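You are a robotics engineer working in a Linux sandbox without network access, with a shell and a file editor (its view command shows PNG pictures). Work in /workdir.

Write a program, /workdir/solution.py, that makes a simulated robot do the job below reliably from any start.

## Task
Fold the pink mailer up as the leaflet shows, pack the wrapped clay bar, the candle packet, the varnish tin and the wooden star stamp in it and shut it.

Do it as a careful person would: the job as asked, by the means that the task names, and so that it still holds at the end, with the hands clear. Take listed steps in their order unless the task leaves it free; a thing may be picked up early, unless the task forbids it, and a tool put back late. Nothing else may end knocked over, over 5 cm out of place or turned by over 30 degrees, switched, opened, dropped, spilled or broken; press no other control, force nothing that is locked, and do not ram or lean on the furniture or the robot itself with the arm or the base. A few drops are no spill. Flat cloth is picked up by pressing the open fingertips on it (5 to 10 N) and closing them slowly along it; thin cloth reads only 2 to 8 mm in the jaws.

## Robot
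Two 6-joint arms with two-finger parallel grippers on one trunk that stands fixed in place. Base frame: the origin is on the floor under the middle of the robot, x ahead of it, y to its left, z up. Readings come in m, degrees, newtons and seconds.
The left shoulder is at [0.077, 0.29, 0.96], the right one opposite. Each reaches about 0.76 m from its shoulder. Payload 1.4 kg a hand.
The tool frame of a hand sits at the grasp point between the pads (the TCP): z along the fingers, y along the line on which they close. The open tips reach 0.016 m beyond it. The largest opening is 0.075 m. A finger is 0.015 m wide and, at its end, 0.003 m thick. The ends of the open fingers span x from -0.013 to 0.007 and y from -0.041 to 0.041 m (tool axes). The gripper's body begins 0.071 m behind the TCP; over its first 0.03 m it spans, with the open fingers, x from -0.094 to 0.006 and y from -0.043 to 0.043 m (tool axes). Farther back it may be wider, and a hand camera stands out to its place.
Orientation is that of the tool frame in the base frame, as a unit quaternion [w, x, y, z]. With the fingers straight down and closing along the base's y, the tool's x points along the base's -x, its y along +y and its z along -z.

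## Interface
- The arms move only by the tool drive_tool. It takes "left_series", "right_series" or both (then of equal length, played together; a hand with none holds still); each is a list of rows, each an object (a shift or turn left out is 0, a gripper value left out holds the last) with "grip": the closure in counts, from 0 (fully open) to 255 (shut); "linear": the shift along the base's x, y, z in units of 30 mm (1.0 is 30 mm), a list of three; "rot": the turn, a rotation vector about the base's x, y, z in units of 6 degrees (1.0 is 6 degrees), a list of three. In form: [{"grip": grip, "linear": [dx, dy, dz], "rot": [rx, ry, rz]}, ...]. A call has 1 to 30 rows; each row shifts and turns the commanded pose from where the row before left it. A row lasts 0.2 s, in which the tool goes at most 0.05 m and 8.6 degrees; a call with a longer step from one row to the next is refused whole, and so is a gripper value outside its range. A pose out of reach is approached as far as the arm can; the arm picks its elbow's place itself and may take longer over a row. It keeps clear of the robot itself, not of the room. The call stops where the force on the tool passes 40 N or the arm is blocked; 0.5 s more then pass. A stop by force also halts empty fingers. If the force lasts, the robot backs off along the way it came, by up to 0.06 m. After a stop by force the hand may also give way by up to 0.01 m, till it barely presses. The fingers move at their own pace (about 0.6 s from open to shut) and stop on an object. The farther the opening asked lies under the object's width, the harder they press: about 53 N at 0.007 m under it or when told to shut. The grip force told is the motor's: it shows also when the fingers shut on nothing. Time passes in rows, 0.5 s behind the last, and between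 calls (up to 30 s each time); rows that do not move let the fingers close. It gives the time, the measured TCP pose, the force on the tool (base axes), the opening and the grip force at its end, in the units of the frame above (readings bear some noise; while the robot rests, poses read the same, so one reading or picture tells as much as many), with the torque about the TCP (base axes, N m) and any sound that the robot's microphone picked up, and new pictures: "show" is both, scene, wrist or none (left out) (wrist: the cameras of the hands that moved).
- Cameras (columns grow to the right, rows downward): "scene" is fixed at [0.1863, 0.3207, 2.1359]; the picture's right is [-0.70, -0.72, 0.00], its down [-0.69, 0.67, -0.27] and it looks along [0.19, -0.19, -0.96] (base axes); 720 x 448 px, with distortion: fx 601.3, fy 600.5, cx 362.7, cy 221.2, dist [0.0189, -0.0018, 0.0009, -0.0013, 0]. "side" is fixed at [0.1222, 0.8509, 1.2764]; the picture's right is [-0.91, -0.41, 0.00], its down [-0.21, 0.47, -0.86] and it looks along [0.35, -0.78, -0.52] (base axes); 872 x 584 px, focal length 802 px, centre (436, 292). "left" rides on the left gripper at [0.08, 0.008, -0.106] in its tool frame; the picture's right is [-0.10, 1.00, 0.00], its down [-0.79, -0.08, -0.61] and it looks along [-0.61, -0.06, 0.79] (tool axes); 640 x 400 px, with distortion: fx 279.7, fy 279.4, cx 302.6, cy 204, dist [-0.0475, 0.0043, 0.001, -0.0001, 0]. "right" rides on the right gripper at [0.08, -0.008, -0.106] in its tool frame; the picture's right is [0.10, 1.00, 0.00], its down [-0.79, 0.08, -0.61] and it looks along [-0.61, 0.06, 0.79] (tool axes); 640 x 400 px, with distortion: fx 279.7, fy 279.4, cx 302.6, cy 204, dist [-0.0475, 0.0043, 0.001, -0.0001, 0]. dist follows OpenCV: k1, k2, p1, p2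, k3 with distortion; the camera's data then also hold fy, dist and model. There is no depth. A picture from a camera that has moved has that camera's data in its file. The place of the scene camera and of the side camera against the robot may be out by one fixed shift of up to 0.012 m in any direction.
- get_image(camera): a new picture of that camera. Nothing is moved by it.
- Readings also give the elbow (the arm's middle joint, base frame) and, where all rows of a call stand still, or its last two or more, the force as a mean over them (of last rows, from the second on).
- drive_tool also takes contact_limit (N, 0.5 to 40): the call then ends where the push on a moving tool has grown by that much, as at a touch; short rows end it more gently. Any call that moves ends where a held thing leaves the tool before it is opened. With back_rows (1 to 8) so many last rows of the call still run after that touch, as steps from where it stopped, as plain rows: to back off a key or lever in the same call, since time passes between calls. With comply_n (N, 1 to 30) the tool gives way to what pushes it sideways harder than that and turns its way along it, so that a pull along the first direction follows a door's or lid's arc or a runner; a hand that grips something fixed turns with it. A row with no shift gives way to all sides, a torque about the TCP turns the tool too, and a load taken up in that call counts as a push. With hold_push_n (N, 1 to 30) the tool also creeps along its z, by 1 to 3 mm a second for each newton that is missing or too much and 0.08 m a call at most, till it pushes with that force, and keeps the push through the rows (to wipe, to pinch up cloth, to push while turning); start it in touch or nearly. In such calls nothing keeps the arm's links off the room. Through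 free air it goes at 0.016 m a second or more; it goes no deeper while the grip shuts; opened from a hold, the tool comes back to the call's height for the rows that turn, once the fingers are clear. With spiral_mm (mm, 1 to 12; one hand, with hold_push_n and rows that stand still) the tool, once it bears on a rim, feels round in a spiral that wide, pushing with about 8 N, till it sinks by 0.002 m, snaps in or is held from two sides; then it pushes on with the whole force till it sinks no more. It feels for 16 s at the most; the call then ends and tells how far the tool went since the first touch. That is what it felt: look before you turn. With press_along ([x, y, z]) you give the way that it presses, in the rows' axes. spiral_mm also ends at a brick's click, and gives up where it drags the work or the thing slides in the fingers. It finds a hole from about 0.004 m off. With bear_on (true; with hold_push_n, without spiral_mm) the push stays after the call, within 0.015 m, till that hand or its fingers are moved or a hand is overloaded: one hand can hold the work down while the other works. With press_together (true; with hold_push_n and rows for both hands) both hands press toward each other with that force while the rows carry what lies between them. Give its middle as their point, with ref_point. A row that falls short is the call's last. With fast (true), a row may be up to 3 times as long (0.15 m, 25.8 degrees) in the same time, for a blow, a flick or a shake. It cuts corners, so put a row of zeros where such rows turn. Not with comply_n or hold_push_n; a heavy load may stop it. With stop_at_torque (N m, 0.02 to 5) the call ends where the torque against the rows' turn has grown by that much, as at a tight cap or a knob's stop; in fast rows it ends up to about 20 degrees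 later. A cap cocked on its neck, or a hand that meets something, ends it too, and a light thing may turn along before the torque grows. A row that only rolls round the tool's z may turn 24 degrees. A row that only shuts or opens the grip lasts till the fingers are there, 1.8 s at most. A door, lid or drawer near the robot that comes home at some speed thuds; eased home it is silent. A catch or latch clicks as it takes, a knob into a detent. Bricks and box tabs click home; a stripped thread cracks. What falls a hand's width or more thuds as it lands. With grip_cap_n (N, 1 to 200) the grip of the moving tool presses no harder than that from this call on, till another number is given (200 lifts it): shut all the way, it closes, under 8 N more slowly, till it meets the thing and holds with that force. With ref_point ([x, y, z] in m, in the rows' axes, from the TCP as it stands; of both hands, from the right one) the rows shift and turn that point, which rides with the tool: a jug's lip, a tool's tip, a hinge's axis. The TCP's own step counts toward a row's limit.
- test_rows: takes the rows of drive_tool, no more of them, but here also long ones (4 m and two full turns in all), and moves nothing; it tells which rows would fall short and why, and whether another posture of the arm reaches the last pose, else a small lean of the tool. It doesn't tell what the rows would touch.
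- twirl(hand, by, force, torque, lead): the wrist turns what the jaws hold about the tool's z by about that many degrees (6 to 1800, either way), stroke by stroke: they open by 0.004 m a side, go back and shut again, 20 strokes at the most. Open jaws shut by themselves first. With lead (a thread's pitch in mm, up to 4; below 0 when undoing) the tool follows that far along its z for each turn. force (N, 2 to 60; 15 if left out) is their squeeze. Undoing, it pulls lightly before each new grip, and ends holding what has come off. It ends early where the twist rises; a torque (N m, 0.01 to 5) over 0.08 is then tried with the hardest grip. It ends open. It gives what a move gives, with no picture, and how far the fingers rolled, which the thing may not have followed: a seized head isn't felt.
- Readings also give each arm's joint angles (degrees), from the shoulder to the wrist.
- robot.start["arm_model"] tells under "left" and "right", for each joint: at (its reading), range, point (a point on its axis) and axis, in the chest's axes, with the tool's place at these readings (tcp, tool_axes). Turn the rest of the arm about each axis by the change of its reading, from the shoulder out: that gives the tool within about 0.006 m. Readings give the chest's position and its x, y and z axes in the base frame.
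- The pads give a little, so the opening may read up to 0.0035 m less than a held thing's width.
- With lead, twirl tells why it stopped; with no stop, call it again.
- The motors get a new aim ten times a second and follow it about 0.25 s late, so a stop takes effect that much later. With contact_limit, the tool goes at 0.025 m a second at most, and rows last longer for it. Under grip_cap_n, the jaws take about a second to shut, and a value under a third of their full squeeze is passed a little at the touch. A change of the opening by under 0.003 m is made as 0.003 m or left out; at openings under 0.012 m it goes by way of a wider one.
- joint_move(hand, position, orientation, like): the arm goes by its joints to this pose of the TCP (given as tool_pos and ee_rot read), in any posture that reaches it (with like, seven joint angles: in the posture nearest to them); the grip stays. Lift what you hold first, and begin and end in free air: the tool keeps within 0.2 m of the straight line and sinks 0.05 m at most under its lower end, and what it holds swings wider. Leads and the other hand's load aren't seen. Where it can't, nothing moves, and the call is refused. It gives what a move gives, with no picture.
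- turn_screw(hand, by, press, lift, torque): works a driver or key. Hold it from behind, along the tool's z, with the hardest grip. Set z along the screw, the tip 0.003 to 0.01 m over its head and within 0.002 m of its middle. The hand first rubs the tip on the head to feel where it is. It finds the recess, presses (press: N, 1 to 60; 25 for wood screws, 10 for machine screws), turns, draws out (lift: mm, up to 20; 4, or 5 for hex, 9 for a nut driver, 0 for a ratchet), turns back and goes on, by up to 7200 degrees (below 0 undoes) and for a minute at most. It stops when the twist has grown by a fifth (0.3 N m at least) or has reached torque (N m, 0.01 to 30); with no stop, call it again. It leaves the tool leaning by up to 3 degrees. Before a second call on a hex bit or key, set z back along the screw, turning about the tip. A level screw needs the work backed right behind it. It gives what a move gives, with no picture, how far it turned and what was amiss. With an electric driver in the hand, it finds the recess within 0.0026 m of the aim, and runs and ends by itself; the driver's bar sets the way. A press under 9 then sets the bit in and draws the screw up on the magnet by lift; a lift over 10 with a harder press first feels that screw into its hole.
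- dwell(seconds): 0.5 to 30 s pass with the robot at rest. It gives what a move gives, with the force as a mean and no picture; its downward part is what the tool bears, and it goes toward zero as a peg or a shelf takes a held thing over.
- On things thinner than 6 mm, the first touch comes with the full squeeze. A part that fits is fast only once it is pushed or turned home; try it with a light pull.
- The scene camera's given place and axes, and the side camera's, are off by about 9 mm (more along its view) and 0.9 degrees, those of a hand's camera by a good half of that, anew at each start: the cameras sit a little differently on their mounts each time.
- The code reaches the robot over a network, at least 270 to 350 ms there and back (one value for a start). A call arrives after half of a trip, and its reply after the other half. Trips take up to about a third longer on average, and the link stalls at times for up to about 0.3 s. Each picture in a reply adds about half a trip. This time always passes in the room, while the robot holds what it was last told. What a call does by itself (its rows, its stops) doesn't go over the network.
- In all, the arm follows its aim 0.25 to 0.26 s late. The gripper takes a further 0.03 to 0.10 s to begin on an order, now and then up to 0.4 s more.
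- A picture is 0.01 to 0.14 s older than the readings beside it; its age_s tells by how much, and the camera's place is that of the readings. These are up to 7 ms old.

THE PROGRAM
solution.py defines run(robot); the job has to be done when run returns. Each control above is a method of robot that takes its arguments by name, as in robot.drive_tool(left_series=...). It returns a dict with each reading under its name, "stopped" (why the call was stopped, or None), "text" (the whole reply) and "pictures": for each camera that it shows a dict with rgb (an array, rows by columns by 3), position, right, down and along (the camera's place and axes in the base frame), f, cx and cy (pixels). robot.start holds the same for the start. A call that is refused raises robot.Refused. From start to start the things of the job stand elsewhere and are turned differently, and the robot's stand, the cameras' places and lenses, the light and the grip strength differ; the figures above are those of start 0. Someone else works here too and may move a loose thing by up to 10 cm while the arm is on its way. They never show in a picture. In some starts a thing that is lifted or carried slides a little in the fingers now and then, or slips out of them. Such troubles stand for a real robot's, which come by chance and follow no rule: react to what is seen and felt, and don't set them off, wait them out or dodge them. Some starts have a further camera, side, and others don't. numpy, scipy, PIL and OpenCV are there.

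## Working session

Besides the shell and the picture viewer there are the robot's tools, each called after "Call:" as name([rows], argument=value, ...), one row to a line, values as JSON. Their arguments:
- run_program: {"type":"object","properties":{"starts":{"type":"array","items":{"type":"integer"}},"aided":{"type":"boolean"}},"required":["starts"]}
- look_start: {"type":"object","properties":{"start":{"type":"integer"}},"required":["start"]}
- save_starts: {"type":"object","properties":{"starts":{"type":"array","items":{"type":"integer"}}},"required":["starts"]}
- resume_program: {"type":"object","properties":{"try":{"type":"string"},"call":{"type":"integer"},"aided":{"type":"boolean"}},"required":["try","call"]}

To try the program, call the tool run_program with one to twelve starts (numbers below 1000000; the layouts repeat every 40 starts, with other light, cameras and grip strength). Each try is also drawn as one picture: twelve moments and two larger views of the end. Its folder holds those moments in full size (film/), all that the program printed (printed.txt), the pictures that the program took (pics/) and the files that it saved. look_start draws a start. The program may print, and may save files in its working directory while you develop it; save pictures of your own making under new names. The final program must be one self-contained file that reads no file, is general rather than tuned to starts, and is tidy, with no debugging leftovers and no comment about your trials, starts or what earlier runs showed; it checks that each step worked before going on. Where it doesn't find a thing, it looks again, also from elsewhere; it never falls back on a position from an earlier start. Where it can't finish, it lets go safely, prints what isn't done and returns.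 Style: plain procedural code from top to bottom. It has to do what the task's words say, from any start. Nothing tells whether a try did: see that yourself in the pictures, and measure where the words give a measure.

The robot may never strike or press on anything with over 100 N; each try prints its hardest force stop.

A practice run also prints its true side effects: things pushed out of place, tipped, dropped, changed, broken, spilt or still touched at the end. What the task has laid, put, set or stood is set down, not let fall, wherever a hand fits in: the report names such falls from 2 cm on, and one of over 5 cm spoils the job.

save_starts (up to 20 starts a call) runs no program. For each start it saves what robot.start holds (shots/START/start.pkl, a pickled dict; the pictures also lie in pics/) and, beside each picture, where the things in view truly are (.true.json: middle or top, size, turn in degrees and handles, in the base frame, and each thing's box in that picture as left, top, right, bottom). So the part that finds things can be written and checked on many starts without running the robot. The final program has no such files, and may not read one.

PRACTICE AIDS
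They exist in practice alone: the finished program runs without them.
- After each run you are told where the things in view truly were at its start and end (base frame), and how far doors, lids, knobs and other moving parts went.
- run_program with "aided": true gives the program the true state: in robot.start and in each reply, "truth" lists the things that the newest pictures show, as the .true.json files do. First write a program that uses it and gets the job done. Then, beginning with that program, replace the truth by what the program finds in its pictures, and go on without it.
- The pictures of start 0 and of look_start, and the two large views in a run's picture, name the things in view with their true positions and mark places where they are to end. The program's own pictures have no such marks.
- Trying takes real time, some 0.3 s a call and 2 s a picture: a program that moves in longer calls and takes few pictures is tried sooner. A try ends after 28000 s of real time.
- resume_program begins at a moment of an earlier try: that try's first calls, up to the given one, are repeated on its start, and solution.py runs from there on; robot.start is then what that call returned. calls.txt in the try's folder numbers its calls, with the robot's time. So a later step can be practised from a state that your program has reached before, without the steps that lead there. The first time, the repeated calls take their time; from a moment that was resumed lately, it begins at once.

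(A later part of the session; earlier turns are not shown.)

```bash
cd /workdir; cat src/d_fold.py src/e_lid.py
```

```text
# ---------------------------------------------------------------- handling the card

CORNER = np.array([6.0, 0.0, 0.0])      # the corner of the shut fingertips that leads when they are pitched


def other(hand):
    return HANDS[1 - HANDS.index(hand)]


def work_with(hand):
    """The steps are written for the left hand; for the right one the mailer's frame is mirrored."""
    S["mirror"] = SIDE[hand]
    return hand, other(hand)


def at(x, y, z):
    return placed(S["box"], [S["mirror"] * x, y, z])


def along(x, y, z):
    return about_z(S["box"][2]) @ np.array([S["mirror"] * x, y, z], float)


def facing(heading, pitch=0.0, roll=0.0):
    return attitude(S["box"][2] + 90 + S["mirror"] * (heading - 90), pitch, S["mirror"] * roll)


def leaning(outward, lean, pitch, away=(1, 0, 0)):
    """Jaws across a crease, the heels pointing away along it, the hand leaning outward from it."""
    lengthwise = np.cross(outward, UP)
    return turn(-lean * lengthwise) @ attitude(bearing(np.sign(lengthwise @ away) * lengthwise), pitch)


def touch(point, axes, push=(0, 0, 0), part=CORNER, width=0.0, **manner):
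    """A waypoint that brings a given part of the fingertips to a point."""
    return to(np.asarray(point, float) - axes @ part, axes, width, push, **manner)


def distance(hand, point):
    return np.linalg.norm((point - S[hand]["point"][0])[:2])


def at_ease(hand, point):
    """The most upright attitude in which the arm reaches a point near the table with room to spare."""
    return attitude(bearing(point - S[hand]["point"][0]), max(8.0, (distance(hand, point) - 410) / 4.5))


def drive(hand, way, **pace):
    return move(**{hand: way}, **pace)


PRESS_SPOTS = np.array([(side * x, y, CARD) for side in (1, -1) for x, y in (
    (195, 30), (195, -30), (170, 0), (125, 35), (125, -35), (118, 85), (118, -85), (110, 180), (60, 200), (50, 250),
    (0, 250), (60, 140), (60, -90), (30, -90), (70, 0))])


def slide_blank(goal):
    """Press on the blank with both hands and carry it toward a pose, by one stroke."""
    box = S["box"]
    change = np.r_[goal[:2] - box[:2], wrap(goal[2] - box[2])]
    change /= np.ceil(max(abs(change[2]) / 65, 0.01))
    paths = np.array([placed(box + change * k, PRESS_SPOTS) for k in np.linspace(0, 1, 7)]).swapaxes(0, 1)
    usable = {hand: [path for path in paths if path[:, 0].min() > max(S["edge"] + 25, 290)
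                     and max(distance(hand, p) for p in path) < 600] for hand in HANDS}
    pair = max(((a, b) for a in usable["left"] for b in usable["right"]), key=lambda ab: (ab[0] - ab[1])[:, 1].min())
    ways, lifts = {}, {}
    for hand, path in zip(HANDS, pair):
        axes = at_ease(hand, max(path, key=lambda p: distance(hand, p)))
        drag = [2.6 * unit(b - a + 1e-6) - 7 * UP for a, b in zip(path, path[1:])]
        lifts[hand] = touch(path[0] + 60 * UP, axes, free=True)
        ways[hand] = ([touch(path[0] + 8 * UP, axes), touch(path[0], axes, -UP, step=2.5), touch(path[0], axes, -7 * UP), touch(path[0], axes, drag[0])]
                      + [touch(p, axes, f) for p, f in zip(path[1:], drag)]
                      + [touch(path[-1], axes, -4 * UP), touch(path[-1] + 6 * UP, axes), touch(path[-1] + 70 * UP, axes)])
    move(**lifts, step=45, swing=8)
    move(**ways, step=14, rest=2)
    S["box"] = box + change


def crease_torque(angle, length):
    """N mm that it takes to bend a fresh crease of this length so far."""
    return length / 186 * min(8 * angle, 70 + 2.2 * angle)


def ray(outward, angle):
    """The direction of a flap that has been raised by an angle, and the way that its end then moves."""
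    c, s = np.cos(np.radians(angle)), np.sin(np.radians(angle))
    return c * outward + s * UP, c * UP - s * outward


def hold_down(hand, spot, axes, force=18.0):
    drive(hand, touch(spot + 80 * UP, axes, free=True), step=45, swing=8)
    drive(hand, [touch(spot + 8 * UP, axes), touch(spot, axes, -UP, step=2.5), touch(spot, axes, -force * UP)], step=20)


def let_go(hand):
    tip = tip_meant(hand)[0]
    drive(hand, [to(tip, push=-3 * UP), to(tip + 8 * UP), to(tip + 80 * UP)], step=20)


def astray(hand):
    return tip_now(hand)[0] - tip_meant(hand)[0]


def scoop(hand, edge, outward, width=50.0):
    """Get a finger under the cut edge of a long flat flap; gives the means to place that finger, or None.

    One corner of the pad lifts the edge by friction. The finger then rocks about that corner till its
    other corner hangs below the card, leans back and slips in."""
    lengthwise = np.cross(outward, UP)
    side = np.sign(lengthwise[0])

    def finger(point, pitch, lean, push=(0, 0, 0), skew=0.0, **manner):
        axes = turn(-lean * lengthwise) @ attitude(bearing(side * lengthwise) - side * skew, pitch)
        return touch(point, axes, push, np.array([-7.0, side * width / 2, 0.0]), width, **manner)
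    start, press = edge + 8 * outward, -4 * outward
    drive(hand, finger(start + 40 * UP, -2, 10, skew=16, free=True), step=45, swing=8)
    drive(hand, [finger(start + 8 * UP, -2, 10, skew=16), finger(start, -2, 10, -UP, 16, step=2),
                 finger(edge - outward, -2, 10, press - UP, 16, step=1.5), finger(edge - outward, -2, 10, press - 7 * UP, 16)])
    edge = edge + (np.clip(astray(hand) @ outward, -5, 5) - 1) * outward
    rep('seat', hand)
    top = edge + 24 * UP - 1.5 * outward
    drive(hand, [finger(edge + UP, -2, 10, press, 16, step=0.7), finger(top, -2, 7, press, 16, step=5),
                 finger(top, 32, 7, press, 16), finger(top + UP, 32, 22, press)], swing=4)
    rep('top', hand)
    if astray(hand) @ outward < -10:
        drive(hand, finger(top + 25 * outward + 20 * UP, 32, 22))
        return None
    drive(hand, [finger(top + 2 * UP, 32, 45, press / 2), finger(top - 12 * outward + 12 * UP, 32, 50, press / 4, step=5)], swing=5)
    return finger


def astride(hinge, outward, angle, reach, pitch, width, push=(0, 0, 0), **manner):
    """A waypoint for the jaws on either side of a flap that stands at an angle."""
    return to(hinge + reach * ray(outward, angle)[0], leaning(outward, 90 - angle, pitch), width, push, **manner)


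def by_lid(wall, lid, torque=0.0, press=0.0, width=0.0, depth=66.0, **manner):
    """A waypoint for the jaws on tuck and lid, which then bend the back wall like a rod.

    wall and lid are their angles to the table, torque is what the wall's crease takes."""
    out = along(0, 1, 0)
    (radial, onward), rod = ray(out, wall), (162 - depth) * ray(out, lid)[0]
    own = np.sign(lid - wall) * crease_torque(abs(lid - wall), 164)
    force = (torque - own) / 59 * onward - press * radial
    return to(at(0, 56.5, 1.5) + 59 * radial + rod, leaning(out, 90 - lid, 28), width,
              np.r_[force, np.cross(force, rod) + own * np.cross(out, UP)], **manner)


def by_front(hand, angle, torque=0.0, press=0.0, width=0.0, lift=0.0, x=0.0, **manner):
    """A waypoint for the jaws on the front wall."""
    out, hinge = along(0, -1, 0), at(x, -56.5, 1.5 + lift)
    return to(hinge + 14 * ray(out, angle)[0], leaning(out, 90 - angle, 36, hinge - S[hand]["point"][0]), width,
              np.r_[-press * UP, torque * np.cross(out, UP)], **manner)


def raise_long_walls(hand, helper):
    back, out = at(0, 56.5, 1.5), along(0, 1, 0)
    finger = scoop(hand, at(-30, 277.4, -0.5), out)
    drive(hand, [finger(at(-30, 56.5, 1.5) + 200 * ray(out, a)[0], 32, 52, 0.7 * ray(out, a)[1]) for a in (15, 25)]
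          + [by_lid(28, 42, 60, width=50, depth=30), by_lid(28, 42, 60, width=50)], step=15)
    rep('deep', hand, pic='side', save='a0')
    drive(hand, by_lid(30, 42, 120), rest=3)
    rep('pinch', hand, pic='side')
    for a in (50, 75, 100):
        drive(hand, by_lid(a, a - 5, crease_torque(a, 186), 3), swing=5, rest=1)
        rep(f'{a}', hand, helper, pic='side', save=f'a{a}')
    drive(hand, [by_lid(75, 75, 150, 3), by_lid(55, 55, 0, 1)], swing=5)
    let_go(helper)
    checkpoint('lid')
    front_wall(hand, helper)


def front_wall(hand, helper):
    back, out = at(0, 56.5, 1.5), along(0, 1, 0)
    drive(helper, astride(back, -out, 24, 215, 36, 60, free=True), step=45)
    drive(hand, by_lid(22, 22, -30, 1), swing=5, rest=1)
    rep('tilt', hand, pic='side', save='b0')
    drive(helper, astride(back, -out, 24, 127, 36, 60), step=20)
    drive(helper, to(width=0), rest=3)
    rep('pinch2', helper, pic='side', save='b1')
    move(**{hand: [by_lid(30, 25), by_lid(38, 28, 0, 1), by_lid(40, 28, 0, 1)],
            helper: [by_front(helper, 45, 120, lift=28), by_front(helper, 60, 190, lift=5), by_front(helper, 70, 220, 4, step=3)]}, step=15)
    for a in (110, 135, 143):
        drive(helper, by_front(helper, a, crease_torque(a, 186) + 35 * max(0, a - 132), np.interp(a, [110, 143], [7, 11])), swing=5, rest=1)
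        rep(f'{a}', hand, helper, pic='side', save=f'b{a}')
    drive(helper, [by_front(helper, 110, 150, 7), by_front(helper, 80, 0, 8)], swing=5)
    for b, lid, torque, press in ((65, 55, 120, 3), (90, 68, 240, 6), (112, 76, 300, 8), (130, 80, 330, 9), (146, 82, 720, 10)):
        drive(hand, by_lid(b, lid, torque, press), step=10, swing=5, rest=1)
        rep(f'{b}', hand, helper, pic='side', save=f'c{b}')
    drive(hand, [by_lid(138, 84, 330, 5), by_lid(125, 84, 200, 4), by_lid(105, 86, 100, 3), by_lid(88, 88, 0, 1)], step=10, swing=5)
    rep('up', hand, helper, pic='side')
    move(**{hand: to(width=40), helper: to(width=40)}, rest=2)
    move(**{hand: by_lid(86, 76, width=40, depth=-25), helper: by_front(helper, 80, width=40, lift=80)})


def turn_box(hand, goal):
    """Take the box by its front wall and slide it to a pose."""
    start = S["box"]
    drive(hand, [by_front(hand, 82, width=50, lift=110, free=True), by_front(hand, 82, width=50, lift=8)])
    drive(hand, to(width=0), rest=3)
    way = []
    for k in np.linspace(0, 1, 7)[1:]:
        S["box"] = start + k * np.r_[goal[:2] - start[:2], wrap(goal[2] - start[2])]
        way.append(by_front(hand, 84, lift=9))
    drive(hand, way, step=15, swing=5, rest=2)
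    rep('turned', hand, pic='side')
    drive(hand, to(width=40), rest=2)
    drive(hand, by_front(hand, 84, width=40, lift=90))


def take_hold(hand):
    """Note how the box lies in a hand that has gripped it."""
    tip, axes = tip_now(hand)
    S["hold"] = (hand, axes.T @ (placed(S["box"], [0, 0, 0]) - tip), axes.T @ about_z(S["box"][2])[:, 0])


def follow_hold():
    hand, middle, right = S["hold"]
    tip, axes = tip_now(hand)
    S["box"] = np.r_[(tip + axes @ middle)[:2], bearing(axes @ right)]


def square_to(hand, outward, offset):
    """A wall lies flat between the jaws: correct the box's turn and its place across that wall."""
    tip, axes = tip_now(hand)
    normal = axes[:, 1] * np.sign(axes[:, 1] @ outward)
    level = unit(normal * [1, 1, 0])
    shift = normal @ (tip - at(0, 0, 1.5)) / (normal @ level) - offset
    S["box"] = S["box"] + np.r_[shift * level[:2], wrap(bearing(level) - bearing(outward))]


def hold_by_front(hand, angle=80.0):
    drive(hand, by_front(hand, angle - 4, width=56, lift=110, x=35, free=True), step=45)
    drive(hand, by_front(hand, angle - 2, width=56, lift=10, x=35))
    drive(hand, by_front(hand, angle, lift=10, x=35), rest=4)
    a = S["box"].copy(); tsync(); t = S["box"].copy(); S["box"] = a
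    square_to(hand, along(0, -1, 0), 56.5)
    print('   grip: before', a - t, 'after', S["box"] - t)
    take_hold(hand)
    drive(hand, by_front(hand, angle, 0, 12, lift=10, x=35), rest=1)


def shift_box(hand, goal):
    """Slide the box to a pose by the hand that holds it."""
    drive(hand, to(push=UP * 0.0), rest=1)
    start, way = S["box"], []
    tip, axes = tip_meant(hand)
    change = np.r_[goal[:2] - start[:2], wrap(goal[2] - start[2])]
    for k in np.linspace(0, 1, 5)[1:]:
        spin = about_z(k * change[2])
        way.append(to(spin @ (tip - at(0, 0, 0)) + at(0, 0, 0) + np.r_[k * change[:2], 0], spin @ axes))
    drive(hand, way, step=15, swing=5, rest=2)
    follow_hold()
    drive(hand, to(push=-12 * UP), rest=1)


def release_front(hand):
    tip, axes = tip_meant(hand)
    drive(hand, to(tip), rest=1)
    drive(hand, to(width=40), rest=2)
    drive(hand, to(tip + 90 * UP))


def fold_ear(hand, end):
    """Push the left ear of the front (-1) or back (1) wall round, till it springs back to square."""
    out = along(-1, 0, 0)
    upward, inward = ray(along(0, end, 0), 80)
    hinge = at(-90, 56.5 * end, 1.5) + 25 * upward

    def tip(angle, force=0.0, off=6.0, reach=38.0):
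        c, s = np.cos(np.radians(angle)), np.sin(np.radians(angle))
        radial, onward = c * out + s * inward, c * inward - s * out
        axes = leaning(out, np.interp(angle, [0, 150], [38, 28]), np.interp(angle, [0, 150], [20, 18 + 18 * end]))
        return to(hinge + reach * radial - off * onward, axes, 0, force * onward)
    start = tip(0, off=36, reach=42)
    drive(hand, to(start["tip"] + 50 * out + 90 * UP, start["axes"], 0, free=True), step=45)
    drive(hand, [to(start["tip"] + 30 * out + 15 * UP), start])
    for angles in ((0, 20, 40, 60, 80, 100, 120, 135, 148, 158),):
        drive(hand, [tip(a, crease_torque(a, 55) / 38) for a in angles], step=8, rest=1)
        rep(f'ear {angles[-1]}', hand, pic='side scene', save=f'e{end}_{angles[-1]}')
    drive(hand, [tip(130, 1.3), tip(112, 0.7), tip(90), tip(80, off=18)], step=12)
    drive(hand, to(tip_meant(hand)[0] + 90 * UP + 30 * out))
    rep('ear', pic='scene')


def nudge_wall(hand, end):
    """Push the front (-1) or back (1) wall upright again, near its left corner."""
    out = along(-1, 0, 0)
    axes, inward = leaning(out, 66, 22), along(0, -end, 0)
    drive(hand, to(at(-190, 96 * end, 100), axes, 0, free=True), step=45)
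    drive(hand, [to(at(-130, 96 * end, 45)), to(at(-76, 96 * end, 28)), to(at(-76, 65 * end, 30), push=4 * inward, step=6)], rest=1)
    rep('nudge', hand, pic='side scene', save=f'n{end}')
    drive(hand, [to(at(-76, 90 * end, 30), step=5), to(at(-130, 96 * end, 45)), to(at(-190, 96 * end, 100))])


def clamp_ears(hand):
    """Take both ears of a side in one light pinch and ease it down, which draws the back wall upright."""
    axes = leaning(along(-1, 0, 0), 0, 46)
    drive(hand, [to(at(-90, 15, 155), axes, 36, free=True), to(at(-90, 15, 26), step=20)], rest=1)
    drive(hand, to(width=0), rest=12, grip_cap_n=6)
    rep(f'light {S["reply"][hand + "_grasp_force"]}', hand, pic='scene')
    start, goal, push = tip_now(hand)[0], tip_meant(hand)[0] + along(0, -5, -10), 3.0
    for _ in range(8):
        drive(hand, to(goal, push=-push * UP, step=3), rest=1)
        short = 8 + 0.42 * push - (start - tip_now(hand)[0])[2]
        rep(f'down {short:.1f} {push:.1f}', hand, pic='scene')
        if short < 1:
            break
        push += min(0.4 * short, 2)
    drive(hand, to(push=-push * UP), rest=3, grip_cap_n=200)
    drive(hand, to(push=-14 * UP), rest=1)
    rep(f'firm {S["reply"][hand + "_grasp_force"]}', hand, pic='scene side', save='clamp')


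def beside(way, height, push=(0, 0), **manner):
    """A waypoint for the shut fingers, so far outside the foot of the left wall and so high."""
    out = along(-1, 0, 0)
    return to(at(-93.3 - way, 0, height), leaning(out, 60, 20), 0, push[1] * UP - push[0] * out, **manner)


def raise_side(hand, holder):
    """The holder tilts the box, so that a finger gets under the left flap and can push it upright."""
    crease, pivot = np.cross(along(-1, 0, 0), UP), at(93.3, 0, 0)
    (grip, level), push, tilt = tip_meant(holder), S[holder]["push"], turn(9 * crease)
    drive(hand, beside(170, 70, free=True), step=45)
    move(**{hand: beside(160, 16), holder: to(pivot + tilt @ (grip - pivot), tilt @ level, push=-2 * UP)}, step=15, swing=3, rest=1)
    rep('tilt', hand, holder, pic='side', save='t0')
    drive(hand, beside(105, 18), step=12)
    move(**{hand: [beside(92, 50), beside(84, 58, (0.5, 1))], holder: [to(grip, level, push=-2 * UP), to(grip, push=push)]}, step=8)
    rep('lift', hand, holder, pic='side', save='t1')
    drive(hand, [beside(62, 76, (1, 1)), beside(35, 88, (1.5, 0.5)), beside(0, 92, (2, 0))], step=12, rest=1)
    rep('raised', hand, holder, pic='side', save='t2')
    drive(hand, [beside(45, 80), beside(90, 55), beside(135, 60), beside(150, 165)], step=20)


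def roll_side(hand):
    """Roll the inner half of the left wall over the ears, and squeeze it home."""
    out = along(-1, 0, 0)
    hinge = at(-93.3, 0, 0)

    def jaws(outer, inner, push=(0, 0), **manner):
        """Both fingertips are given by their way inward from the wall's foot and their height."""
        span = np.subtract(inner, outer)
        middle = np.add(inner, outer) / 2
        return to(hinge - middle[0] * out + middle[1] * UP, leaning(out, bearing(span), 20), np.linalg.norm(span),
                  push[1] * UP - push[0] * out, **manner)
    drive(hand, beside(150, 165, free=True), step=45)
    drive(hand, [beside(150, 25), beside(85, 25)], step=20)
    for way in ([jaws((-90, 22), (-70, 65), (0.5, 1))],
                [jaws((-60, 20), (-32, 80), (1, 0.5)), jaws((-28, 28), (4, 94), (1.5, 0))],
                [jaws((-12, 30), (26, 94), (2, -1)), jaws((-2, 32), (42, 87), (2, -2))],
                [jaws((-2, 40), (47, 76), (1.5, -3)), jaws((-2, 44), (47, 63), (1, -3))],
                [jaws((-2, 44), (47, 52), (0, -3)), jaws((-2, 38), (45, 38), (0, -3))],
                [jaws((-2, 24), (39, 24), (0, -2)), jaws((-2, 19), (30, 19), (0, -1)), jaws((-2, 18), (22, 18), (0, -1))]):
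        drive(hand, way, step=5, swing=4, rest=2)
    rep('roll', hand, pic='scene')
    drive(hand, jaws((3, 18), (3.01, 18)), rest=4)
    rep(f'shut {S["reply"][hand + "_grasp_force"]}', hand, pic='scene')
    drive(hand, to(width=0), rest=8, grip_cap_n=8)
    for z, f in ((15, 6), (12, 10)):
        drive(hand, jaws((3, z), (3.01, z), (0, -f)), step=2, rest=2)
        rep(f'slide {S["reply"][hand + "_grasp_force"]}', hand, pic='scene')
    drive(hand, jaws((3, 14), (3.01, 14)))
    drive(hand, jaws((-10, 14), (17, 14)), rest=1, grip_cap_n=200)
    drive(hand, jaws((-10, 95), (17, 95)))


def seat_wall(hand):
    """Press on the top of the rolled wall, so that its tabs go home."""
    drive(hand, to(at(-89, 0, 90), facing(0, 0, 20), 0))
    drive(hand, [to(at(-89, 0, 70)), to(at(-89, 0, 63), step=2), to(at(-89, 0, 61), push=-20 * UP)], rest=2)
    rep('seat', hand, pic='side scene', save='seat')


def release_clamp(hand):
    tip = tip_meant(hand)[0]
    drive(hand, to(tip), rest=1)
    drive(hand, to(width=30), rest=2)
    drive(hand, to(tip + 145 * UP))


def hold_by_side(hand):
    axes = leaning(along(-1, 0, 0), 0, 20)
    drive(hand, [to(at(-90, 0, 95), axes, 36, free=True), to(at(-90, 0, 35))])
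    drive(hand, to(width=0), rest=3)
    drive(hand, to(push=-12 * UP), rest=1)
    take_hold(hand)


# ---------------------------------------------------------------- the lid

def on_lid(lid, x, way, ahead=0.0):
    """A point so far along the lid from its hinge, and so far ahead of its inner face."""
    radial, onward = ray(along(0, 1, 0), 90 + lid)
    return at(x, 57.5, 60.5) + way * radial + ahead * onward


def by_tuck(lid, tuck, torque=0.0, own=0.0, press=0.0, width=0.0, x=-40.0, **manner):
    """A waypoint for the jaws on the tuck flap; torque and own are what the lid's crease and its own take."""
    back = along(0, 1, 0)
    radial, onward = ray(back, 90 + lid)
    rod, force = 20 * ray(back, 90 + lid + tuck)[0], (torque - own) / 109.5 * onward - press * radial
    return to(on_lid(lid, x, 109.5) + rod, leaning(back, -lid - tuck, 55, along(1, 0, 0)), width,
              np.r_[force, np.cross(force, rod) + own * np.cross(back, UP)], **manner)


def take_tuck(hand, lid):
    """Come in from the side and pinch the flat tuck flap, on a lid that leans by about so much."""
    axes = by_tuck(10, 0)["axes"]
    drive(hand, to(on_lid(lid, -190, 150), axes, OPEN, free=True), step=45)
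    drive(hand, [to(on_lid(lid, -110, 135)), to(on_lid(lid, -40, 130))], step=15)
    rep('astride', hand, pic='side', save=f'k{D["n"]}')
    drive(hand, to(width=0), rest=3)
    rep('pinch', hand, pic='side', save=f'k{D["n"]}')


def leave_tuck(hand, lid, tuck):
    drive(hand, by_tuck(lid, tuck), rest=1)
    drive(hand, to(width=40), rest=2)
    drive(hand, [by_tuck(lid, tuck, width=40, x=-120), by_tuck(lid, tuck, width=40, x=-190)])


def erect_lid(hand):
    drive(hand, [by_tuck(-15, 20, 60, 0, 4), by_tuck(10, 0, 110, 0, 6), by_tuck(35, 0, 150, 0, 6), by_tuck(8, 0, 0, 0, 6)], step=12, swing=5, rest=1)
    rep('erect', hand, pic='side', save=f'k{D["n"]}')


def fold_wing(hand):
    """Push the left wing round with one finger and squeeze it against the lid."""
    out, back = along(-1, 0, 0), along(0, 1, 0)

    def finger(beyond, ahead, width=70.0, push=(0, 0), **manner):
        """The leading finger's pad is so far beyond the wing's crease and so far ahead of the lid."""
        return to(on_lid(8, -82 - beyond, 60, ahead - width / 2), leaning(back, -8, 58, -out), width,
                  push[0] * out + push[1] * ray(back, 98)[1], **manner)
    drive(hand, finger(110, -18, 20, free=True), step=45)
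    drive(hand, finger(36, -18, 20))
    for way in ([finger(36, 0, 30, (0, 1)), finger(34, 20, 50, (-1, 1.5))], [finger(22, 33, push=(-2, 1))], [finger(2, 36, push=(-3.5, 0))],
                [finger(-12, 33, 60, (-3.5, -1))], [finger(-24, 28, 36, (-3, 0))]):
        drive(hand, way, step=6, rest=1)
        rep('wing', hand, other(hand), pic='side scene', save=f'w{D["n"]}')
    drive(hand, finger(-24, 3, 0), rest=3)
    rep('crimp', hand, pic='side scene', save=f'w{D["n"]}')
    drive(hand, [finger(-24, 20, 36), finger(-8, 36, 56), finger(25, 36, 56), finger(110, 30, 56)], step=12)
    rep('free', hand, pic='side scene', save=f'w{D["n"]}')
```

```bash
cd /workdir; cat src/b_see.py src/c_survey.py
```

```text
# ---------------------------------------------------------------- cameras

def view_of(name, picture):
    """A picture with its lens, and the best known place and axes of its camera."""
    view = dict(name=name, rgb=picture["rgb"].astype(np.float32), lens=np.array(picture.get("dist", [0.0] * 5)),
                focus=np.array([picture["f"], picture.get("fy", picture["f"])]),
                centre=np.array([picture["cx"], picture["cy"]]))
    if name in HANDS:
        view["q"] = read_joints(name)
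        view["pose"] = camera_pose(S[name], view["q"])
    else:
        view["pose"] = S.get(name + " pose") or (
            np.array(picture["position"]) * 1000, square_up(np.c_[picture["right"], picture["down"], picture["along"]]))
    smooth = cv2.GaussianBlur(view["rgb"], (0, 0), 0.7)
    view["pink"], view["grey"] = smooth[..., 0] - smooth[..., 1], smooth.mean(2)
    return view


def look(name):
    return view_of(name, call("get_image", camera=name)["pictures"][name])


def project(view, points, pose=None):
    place, axes = pose or view["pose"]
    c = (np.asarray(points, float) - place) @ axes
    depth = np.maximum(c[..., 2], 1.0)
    x, y = c[..., 0] / depth, c[..., 1] / depth
    k1, k2, p1, p2 = view["lens"][:4]
    r = np.minimum(x * x + y * y, 4.0)
    k = 1 + k1 * r + k2 * r * r
    return np.stack([x * k + 2 * p1 * x * y + p2 * (r + 2 * x * x),
                     y * k + p1 * (r + 2 * y * y) + 2 * p2 * x * y], -1) * view["focus"] + view["centre"]


def sample(image, pixels, outside=0.0):
    pixels = np.asarray(pixels, np.float32)
    return cv2.remap(image, pixels[..., 0], pixels[..., 1], cv2.INTER_LINEAR, borderValue=(outside,) * 3)


def fit(errors, x, rounds=3, soft=1.0, plain=0):
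    """Least squares that ignores outliers, except among the last `plain` errors; gives x and its covariance."""
    x = np.array(x, float)
    for _ in range(rounds):
        now = errors(x)
        slopes = np.array([errors(x + 0.01 * e) - now for e in np.eye(len(x))]).T / 0.01
        step = np.zeros(len(x))
        for widen in (4, 2, 1, 1):
            weight = 1 / np.sqrt(1 + ((now + slopes @ step) / soft / widen) ** 2)
            weight[len(now) - plain:] = 1
            weighted = slopes * weight[:, None]
            normal = weighted.T @ weighted + 1e-9 * np.eye(len(x))
            step = -np.linalg.solve(normal, weighted.T @ (now * weight))
        x += step
    return x, np.linalg.inv(normal)


# ---------------------------------------------------------------- the flat blank

HALF_OUTLINE = np.array([
    (0, -104.5), (7, -107.5), (10.5, -115.2), (91, -115.2), (92, -113.3), (117.8, -111.4), (143.3, -97.5),
    (143.3, -63), (139.5, -58.7), (153.5, -57.9), (153.5, -54.3), (217, -50.8), (217, -41), (219.7, -38.5),
    (219.7, -20.5), (217, -18), (217, 18), (219.7, 20.5), (219.7, 38.5), (217, 41), (217, 50.8), (153.5, 54.3),
    (153.5, 57.9), (139.5, 58.7), (143.3, 63), (143.3, 97.5), (117.8, 111.4), (92, 113.3), (86, 117),
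    (98.7, 122.6), (109.5, 131.2), (117.5, 140.2), (124.3, 149.3), (133, 164), (133, 200.7), (84, 217.5),
    (83, 224), (78.5, 226), (78.5, 254), (76.5, 262.5), (72, 269.8), (65, 275.2), (56, 277.4), (0, 277.4)])
OUTLINE = np.vstack([HALF_OUTLINE, (HALF_OUTLINE * [-1, 1])[-2:0:-1]])


def along_edges(corners, gap=4.0):
    """Points along the longer sides of an anticlockwise polygon, and the outward normal at each."""
    points, normals = [], []
    for a, b in zip(corners, np.roll(corners, -1, 0)):
        length = np.linalg.norm(b - a)
        if length >= 7:
            count, way = max(1, int((length - 3) / gap)), (b - a) / length
            points += [a + way * (1.5 + (i + 0.5) * (length - 3) / count) for i in range(count)]
            normals += [(way[1], -way[0])] * count
    return np.array(points), np.array(normals)


def placed(box, points):
    """From the mailer's frame to the robot's; box is its x, y and turn."""
    return np.asarray(points, float) @ about_z(box[2]).T + [box[0], box[1], TABLE]


def blank_edges(box):
    points, normals = along_edges(OUTLINE)
    rim = np.c_[points, np.full(len(points), CARD)]
    outward = np.c_[normals, np.zeros(len(points))]
    return placed(box, rim), outward @ about_z(box[2]).T, np.cross(outward, UP) @ about_z(box[2]).T


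def find_edges(view, edges, pose, reach):
    """For each point of an outline, the nearest step from pink to not pink across it."""
    points, outward, along = edges
    pixels = project(view, points, pose)
    way = project(view, points + along, pose) - pixels
    across = np.c_[way[:, 1], -way[:, 0]] / (np.linalg.norm(way, axis=1)[:, None] + 1e-9)
    across *= np.sign((across * (project(view, points + outward, pose) - pixels)).sum(1))[:, None]
    offsets = np.arange(-reach - 4, reach + 4.01, 0.5)
    line = pixels[:, None] + offsets[None, :, None] * across[:, None]
    pink, grey = sample(view["pink"], line), sample(view["grey"], line)
    drop = pink[:, 6:-10] - pink[:, 10:-6]
    clean = (pink[:, 2:-14] > 20) & (pink[:, 14:-2] < 0.55 * pink[:, 2:-14]) & (grey[:, 16:] > 0.42 * grey[:, :-16])
    offsets = offsets[8:-8]
    score = np.where(clean, drop, 0) * (1 - 0.3 * np.abs(offsets) / reach)
    best, rows = np.clip(score.argmax(1), 1, len(offsets) - 2), np.arange(len(points))
    a, b, c = drop[rows, best - 1], drop[rows, best], drop[rows, best + 1]
    found = pixels + (offsets[best] + 0.5 * np.clip(0.5 * (a - c) / np.minimum(a - 2 * b + c, -1e-3), -1, 1))[:, None] * across
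    ahead = (points - pose[0]) @ pose[1]
    good = (score[rows, best] > 7) & (np.hypot(ahead[:, 0], ahead[:, 1]) < 1.6 * ahead[:, 2])
    good &= ((found > 4) & (found < np.array(view["pink"].shape[::-1]) - 5)).all(1)
    return good, found[good], across[good]


def fit_camera(view, box, reaches, spread):
    """Turn and shift a camera till the blank's outline fits its picture; gives the pose and the edges met."""
    edges, (place, axes), x = blank_edges(box), view["pose"], np.zeros(6)
    for reach in reaches:
        good, found, across = find_edges(view, edges, (place + x[3:], turn(x[:3]) @ axes), reach)
        if good.sum() < 30:
            return None

        def errors(x):
            missed = project(view, edges[0][good], (place + x[3:], turn(x[:3]) @ axes)) - found
            return np.r_[(missed * across).sum(1), x / spread * reach / 2]
        x = fit(errors, x, 1, max(0.4, reach / 6), 6)[0]
    close = np.abs(errors(x)[:-6]) < 1
    if close.sum() < max(60, 0.7 * len(close)):
        return None
    return (place + x[3:], turn(x[:3]) @ axes), (np.nonzero(good)[0][close], found[close], across[close])


def from_above(view, image, gap, height, outside=0.0):
    """The table as a map: rows run along x and columns along y."""
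    xs, ys = np.arange(-50, 1000, gap), np.arange(-800, 800, gap)
    grid = np.stack(np.meshgrid(xs, ys, [TABLE + height], indexing="ij"), -1)[:, :, 0]
    return sample(image, project(view, grid), outside), xs, ys


def pinkness(view):
    """1 on the mailer's colour, -1 on the table and its like, 0 on what may hide either."""
    red, green, blue = np.moveaxis(cv2.GaussianBlur(view["rgb"], (0, 0), 1.0) + 1, 2, 0)
    pink = (red > 1.22 * green) & (red > 70) & (blue > 0.8 * green) & (blue < 0.95 * red)
    return np.where(pink, 1.0, np.where((red > 75) & (red < 1.17 * green) & (red < 215), -1.0, 0.0)).astype(np.float32)


def search_blank(view, gap=6.0):
    """The best match of the flat blank anywhere on the table: its pose, and the share of it that is seen."""
    chart, xs, ys = from_above(view, pinkness(view), gap, CARD)
    half = int(300 / gap)
    chart = cv2.copyMakeBorder(chart, half, half, half, half, cv2.BORDER_CONSTANT)
    best = (-1.0, None)
    for angle in range(-180, 180, 5):
        shape = np.zeros((2 * half + 1, 2 * half + 1), np.float32)
        corners = (OUTLINE @ about_z(angle)[:2, :2].T / gap + half)[:, ::-1]
        cv2.fillPoly(shape, [np.round(corners * 8).astype(np.int32)], 1.0, shift=3)
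        match = cv2.matchTemplate(chart, shape, cv2.TM_CCORR) / shape.sum()
        i, j = np.unravel_index(match.argmax(), match.shape)
        best = max(best, (match[i, j], (xs[i], ys[j], angle)))
    return np.array(best[1], float), best[0]


def fit_blank(views, box, reaches=(12, 8, 5, 3, 2)):
    """Shift and turn the flat blank till its outline fits the pictures; None where it does not."""
    rim = blank_edges((0, 0, 0))[0] - [0, 0, TABLE]
    for reach in reaches:
        met = [(view, *find_edges(view, blank_edges(box), view["pose"], reach)) for view in views]
        if sum(good.sum() for _, good, _, _ in met) < 40:
            return None

        def errors(x):
            return np.concatenate([((project(view, placed(x, rim[good])) - found) * across).sum(1)
                                   for view, good, found, across in met])
        box = fit(errors, box, 1, max(0.5, reach / 6))[0]
    return box if (np.abs(errors(box)) < 2).mean() > 0.6 else None


# ---------------------------------------------------------------- calibration

FINGER_CORNERS = np.array([[6.3, -39.0, 15.8], [6.3, 39.0, 15.8]])


def find_fingertip(grey, guess):
    """The peak of the dark finger near a pixel."""
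    left, top = int(guess[0]) - 40, int(guess[1]) - 45
    patch = cv2.resize(grey[top:top + 95, left:left + 80], None, fx=4, fy=4)
    dark, light = np.percentile(patch, 6), np.percentile(patch, 65)
    count, labels, stats, _ = cv2.connectedComponentsWithStats((patch < (dark + light) / 2).astype(np.uint8))
    if count < 2 or light < 1.5 * dark:
        return None
    finger = 1 + np.argmax(stats[1:, cv2.CC_STAT_AREA])
    peak = stats[finger, cv2.CC_STAT_TOP]
    columns = np.nonzero(labels[peak + 4:peak + 12] == finger)[1]
    if peak < 2 or not 3 < len(columns) / 32 < 12:
        return None
    return np.array([left + (columns.mean() + 0.5) / 4 - 0.5, top + (peak + 1) / 4 - 0.5])


def mounted(arm, cal):
    return arm["mount"][0] + cal[15:18], turn(cal[12:15]) @ arm["mount"][1]


def find_fingertips(hand, views):
    """The open fingertips' pixels; the brightest of several pictures has a clean background."""
    grey = np.max([view["grey"] for view in views], 0)
    tips = [find_fingertip(grey, guess) for guess in project(views[0], FINGER_CORNERS, S[hand]["mount"])]
    return None if tips[0] is None or tips[1] is None else np.array(tips)


def calibrate(sightings, fingertips, box):
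    """Fit both arms' errors and the blank's pose to the edges that the hands' cameras met."""
    rim = blank_edges((0, 0, 0))[0] - [0, 0, TABLE]

    def errors(x):
        parts, cals = [], dict(zip(HANDS, (x[:18], x[18:36])))
        for view, (index, found, across) in sightings:
            pose = camera_pose(S[view["name"]], view["q"], cals[view["name"]])
            missed = ((project(view, placed(x[36:], rim[index]), pose) - found) * across).sum(1)
            parts.append(missed * np.sqrt(12 / len(index)))
        for hand, (view, pixels) in fingertips.items():
            parts.append((project(view, FINGER_CORNERS, mounted(S[hand], cals[hand])) - pixels).ravel() / 0.4)
        return np.concatenate(parts + [x[:18] / CAL_SPREAD, x[18:36] / CAL_SPREAD])
    x = fit(errors, np.r_[S["left"]["cal"], S["right"]["cal"], box], 3, 2.0, 36 + 4 * len(fingertips))[0]
    S["left"]["cal"], S["right"]["cal"] = x[:18], x[18:36]
    return x[36:]


# ---------------------------------------------------------------- getting to know the room

SIDE = {"left": 1, "right": -1}
# For the left hand: heading off the arm's own, pitch, roll, and the camera's distance from what it looks at.
SURVEY = [(95, -22, -12, 300), (55, 8, 10, 240), (15, 28, -20, 210), (-10, 15, 22, 200),
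          (-30, 40, 0, 200), (-65, 20, 20, 210), (-100, -15, 12, 260)]


def bearing(v):
    return np.degrees(np.arctan2(v[1], v[0]))


def aside(hand):
    return to(np.array([260.0, 470.0 * SIDE[hand], 980.0]), attitude(-10 * SIDE[hand], 15), free=True)


def stand_aside(*hands):
    move(**{hand: [to(np.r_[tip_meant(hand)[0][:2], max(tip_meant(hand)[0][2], 900)]), aside(hand)] for hand in hands},
         step=45, swing=8)


def viewpoint(hand, target, heading, pitch, roll, distance):
    """A waypoint from which the hand's camera sees the target, or None."""
    arm = S[hand]
    axes = attitude(bearing(target - arm["point"][0]) + heading * SIDE[hand], pitch, roll * SIDE[hand])
    tip = target - distance * axes @ arm["mount"][1][:, 2] - axes @ (arm["mount"][0] - TIP)
    tip[2] = max(tip[2], TABLE + 55)
    tip[0] += max(0, 260 - (tip + axes @ (arm["mount"][0] - TIP))[0])
    for inward in (0, 40, 80):
        nearer = tip + inward * unit(np.r_[arm["point"][0][:2] - tip[:2], 0])
        if joints_for(arm, nearer, axes)[1] > 6:
            return to(nearer, axes, OPEN, free=True)
    return None


def glance(hand, way, **pace):
    """Move a hand and take its camera's picture there."""
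    move(**{hand: way}, rest=2, show="wrist", **pace)
    learn_friction(hand)
    return view_of(hand, S["reply"]["pictures"][hand]) if hand in S["reply"]["pictures"] else look(hand)


def survey(box):
    """Look at the flat blank from many sides with each hand, to learn its pose and the arms' errors."""
    sightings, fingertips = [], {}
    for hand in HANDS:
        views = []
        for stance in SURVEY:
            way = viewpoint(hand, placed(box, [0, 40, 0]), *stance)
            if way is None:
                continue
            views.append(glance(hand, way, step=45, swing=8))
            known = sum(view["name"] == hand for view, _ in sightings)
            spread = np.array([2, 2, 2, 6, 6, 6]) if known > 1 else np.array([5, 5, 5, 20, 20, 20])
            seen = fit_camera(views[-1], box, (30, 20, 12, 6, 3, 3), spread)
            if seen is None and not known:
                guess = search_blank(views[-1])[0]
                seen = fit_camera(views[-1], guess, (30, 20, 12, 6, 3, 3), spread)
                box = guess if seen else box
            if seen:
                sightings.append((views[-1], seen[1]))
                box = calibrate(sightings, fingertips, box)
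        pixels = find_fingertips(hand, views)
        if pixels is not None:
            fingertips[hand] = (views[0], pixels)
            box = calibrate(sightings, fingertips, box)
        S[hand]["views"] = views
        print(hand, len(views), sum(view["name"] == hand for view, _ in sightings), pixels is not None, box, S[hand]["cal"])
        stand_aside(hand)
    return box
```

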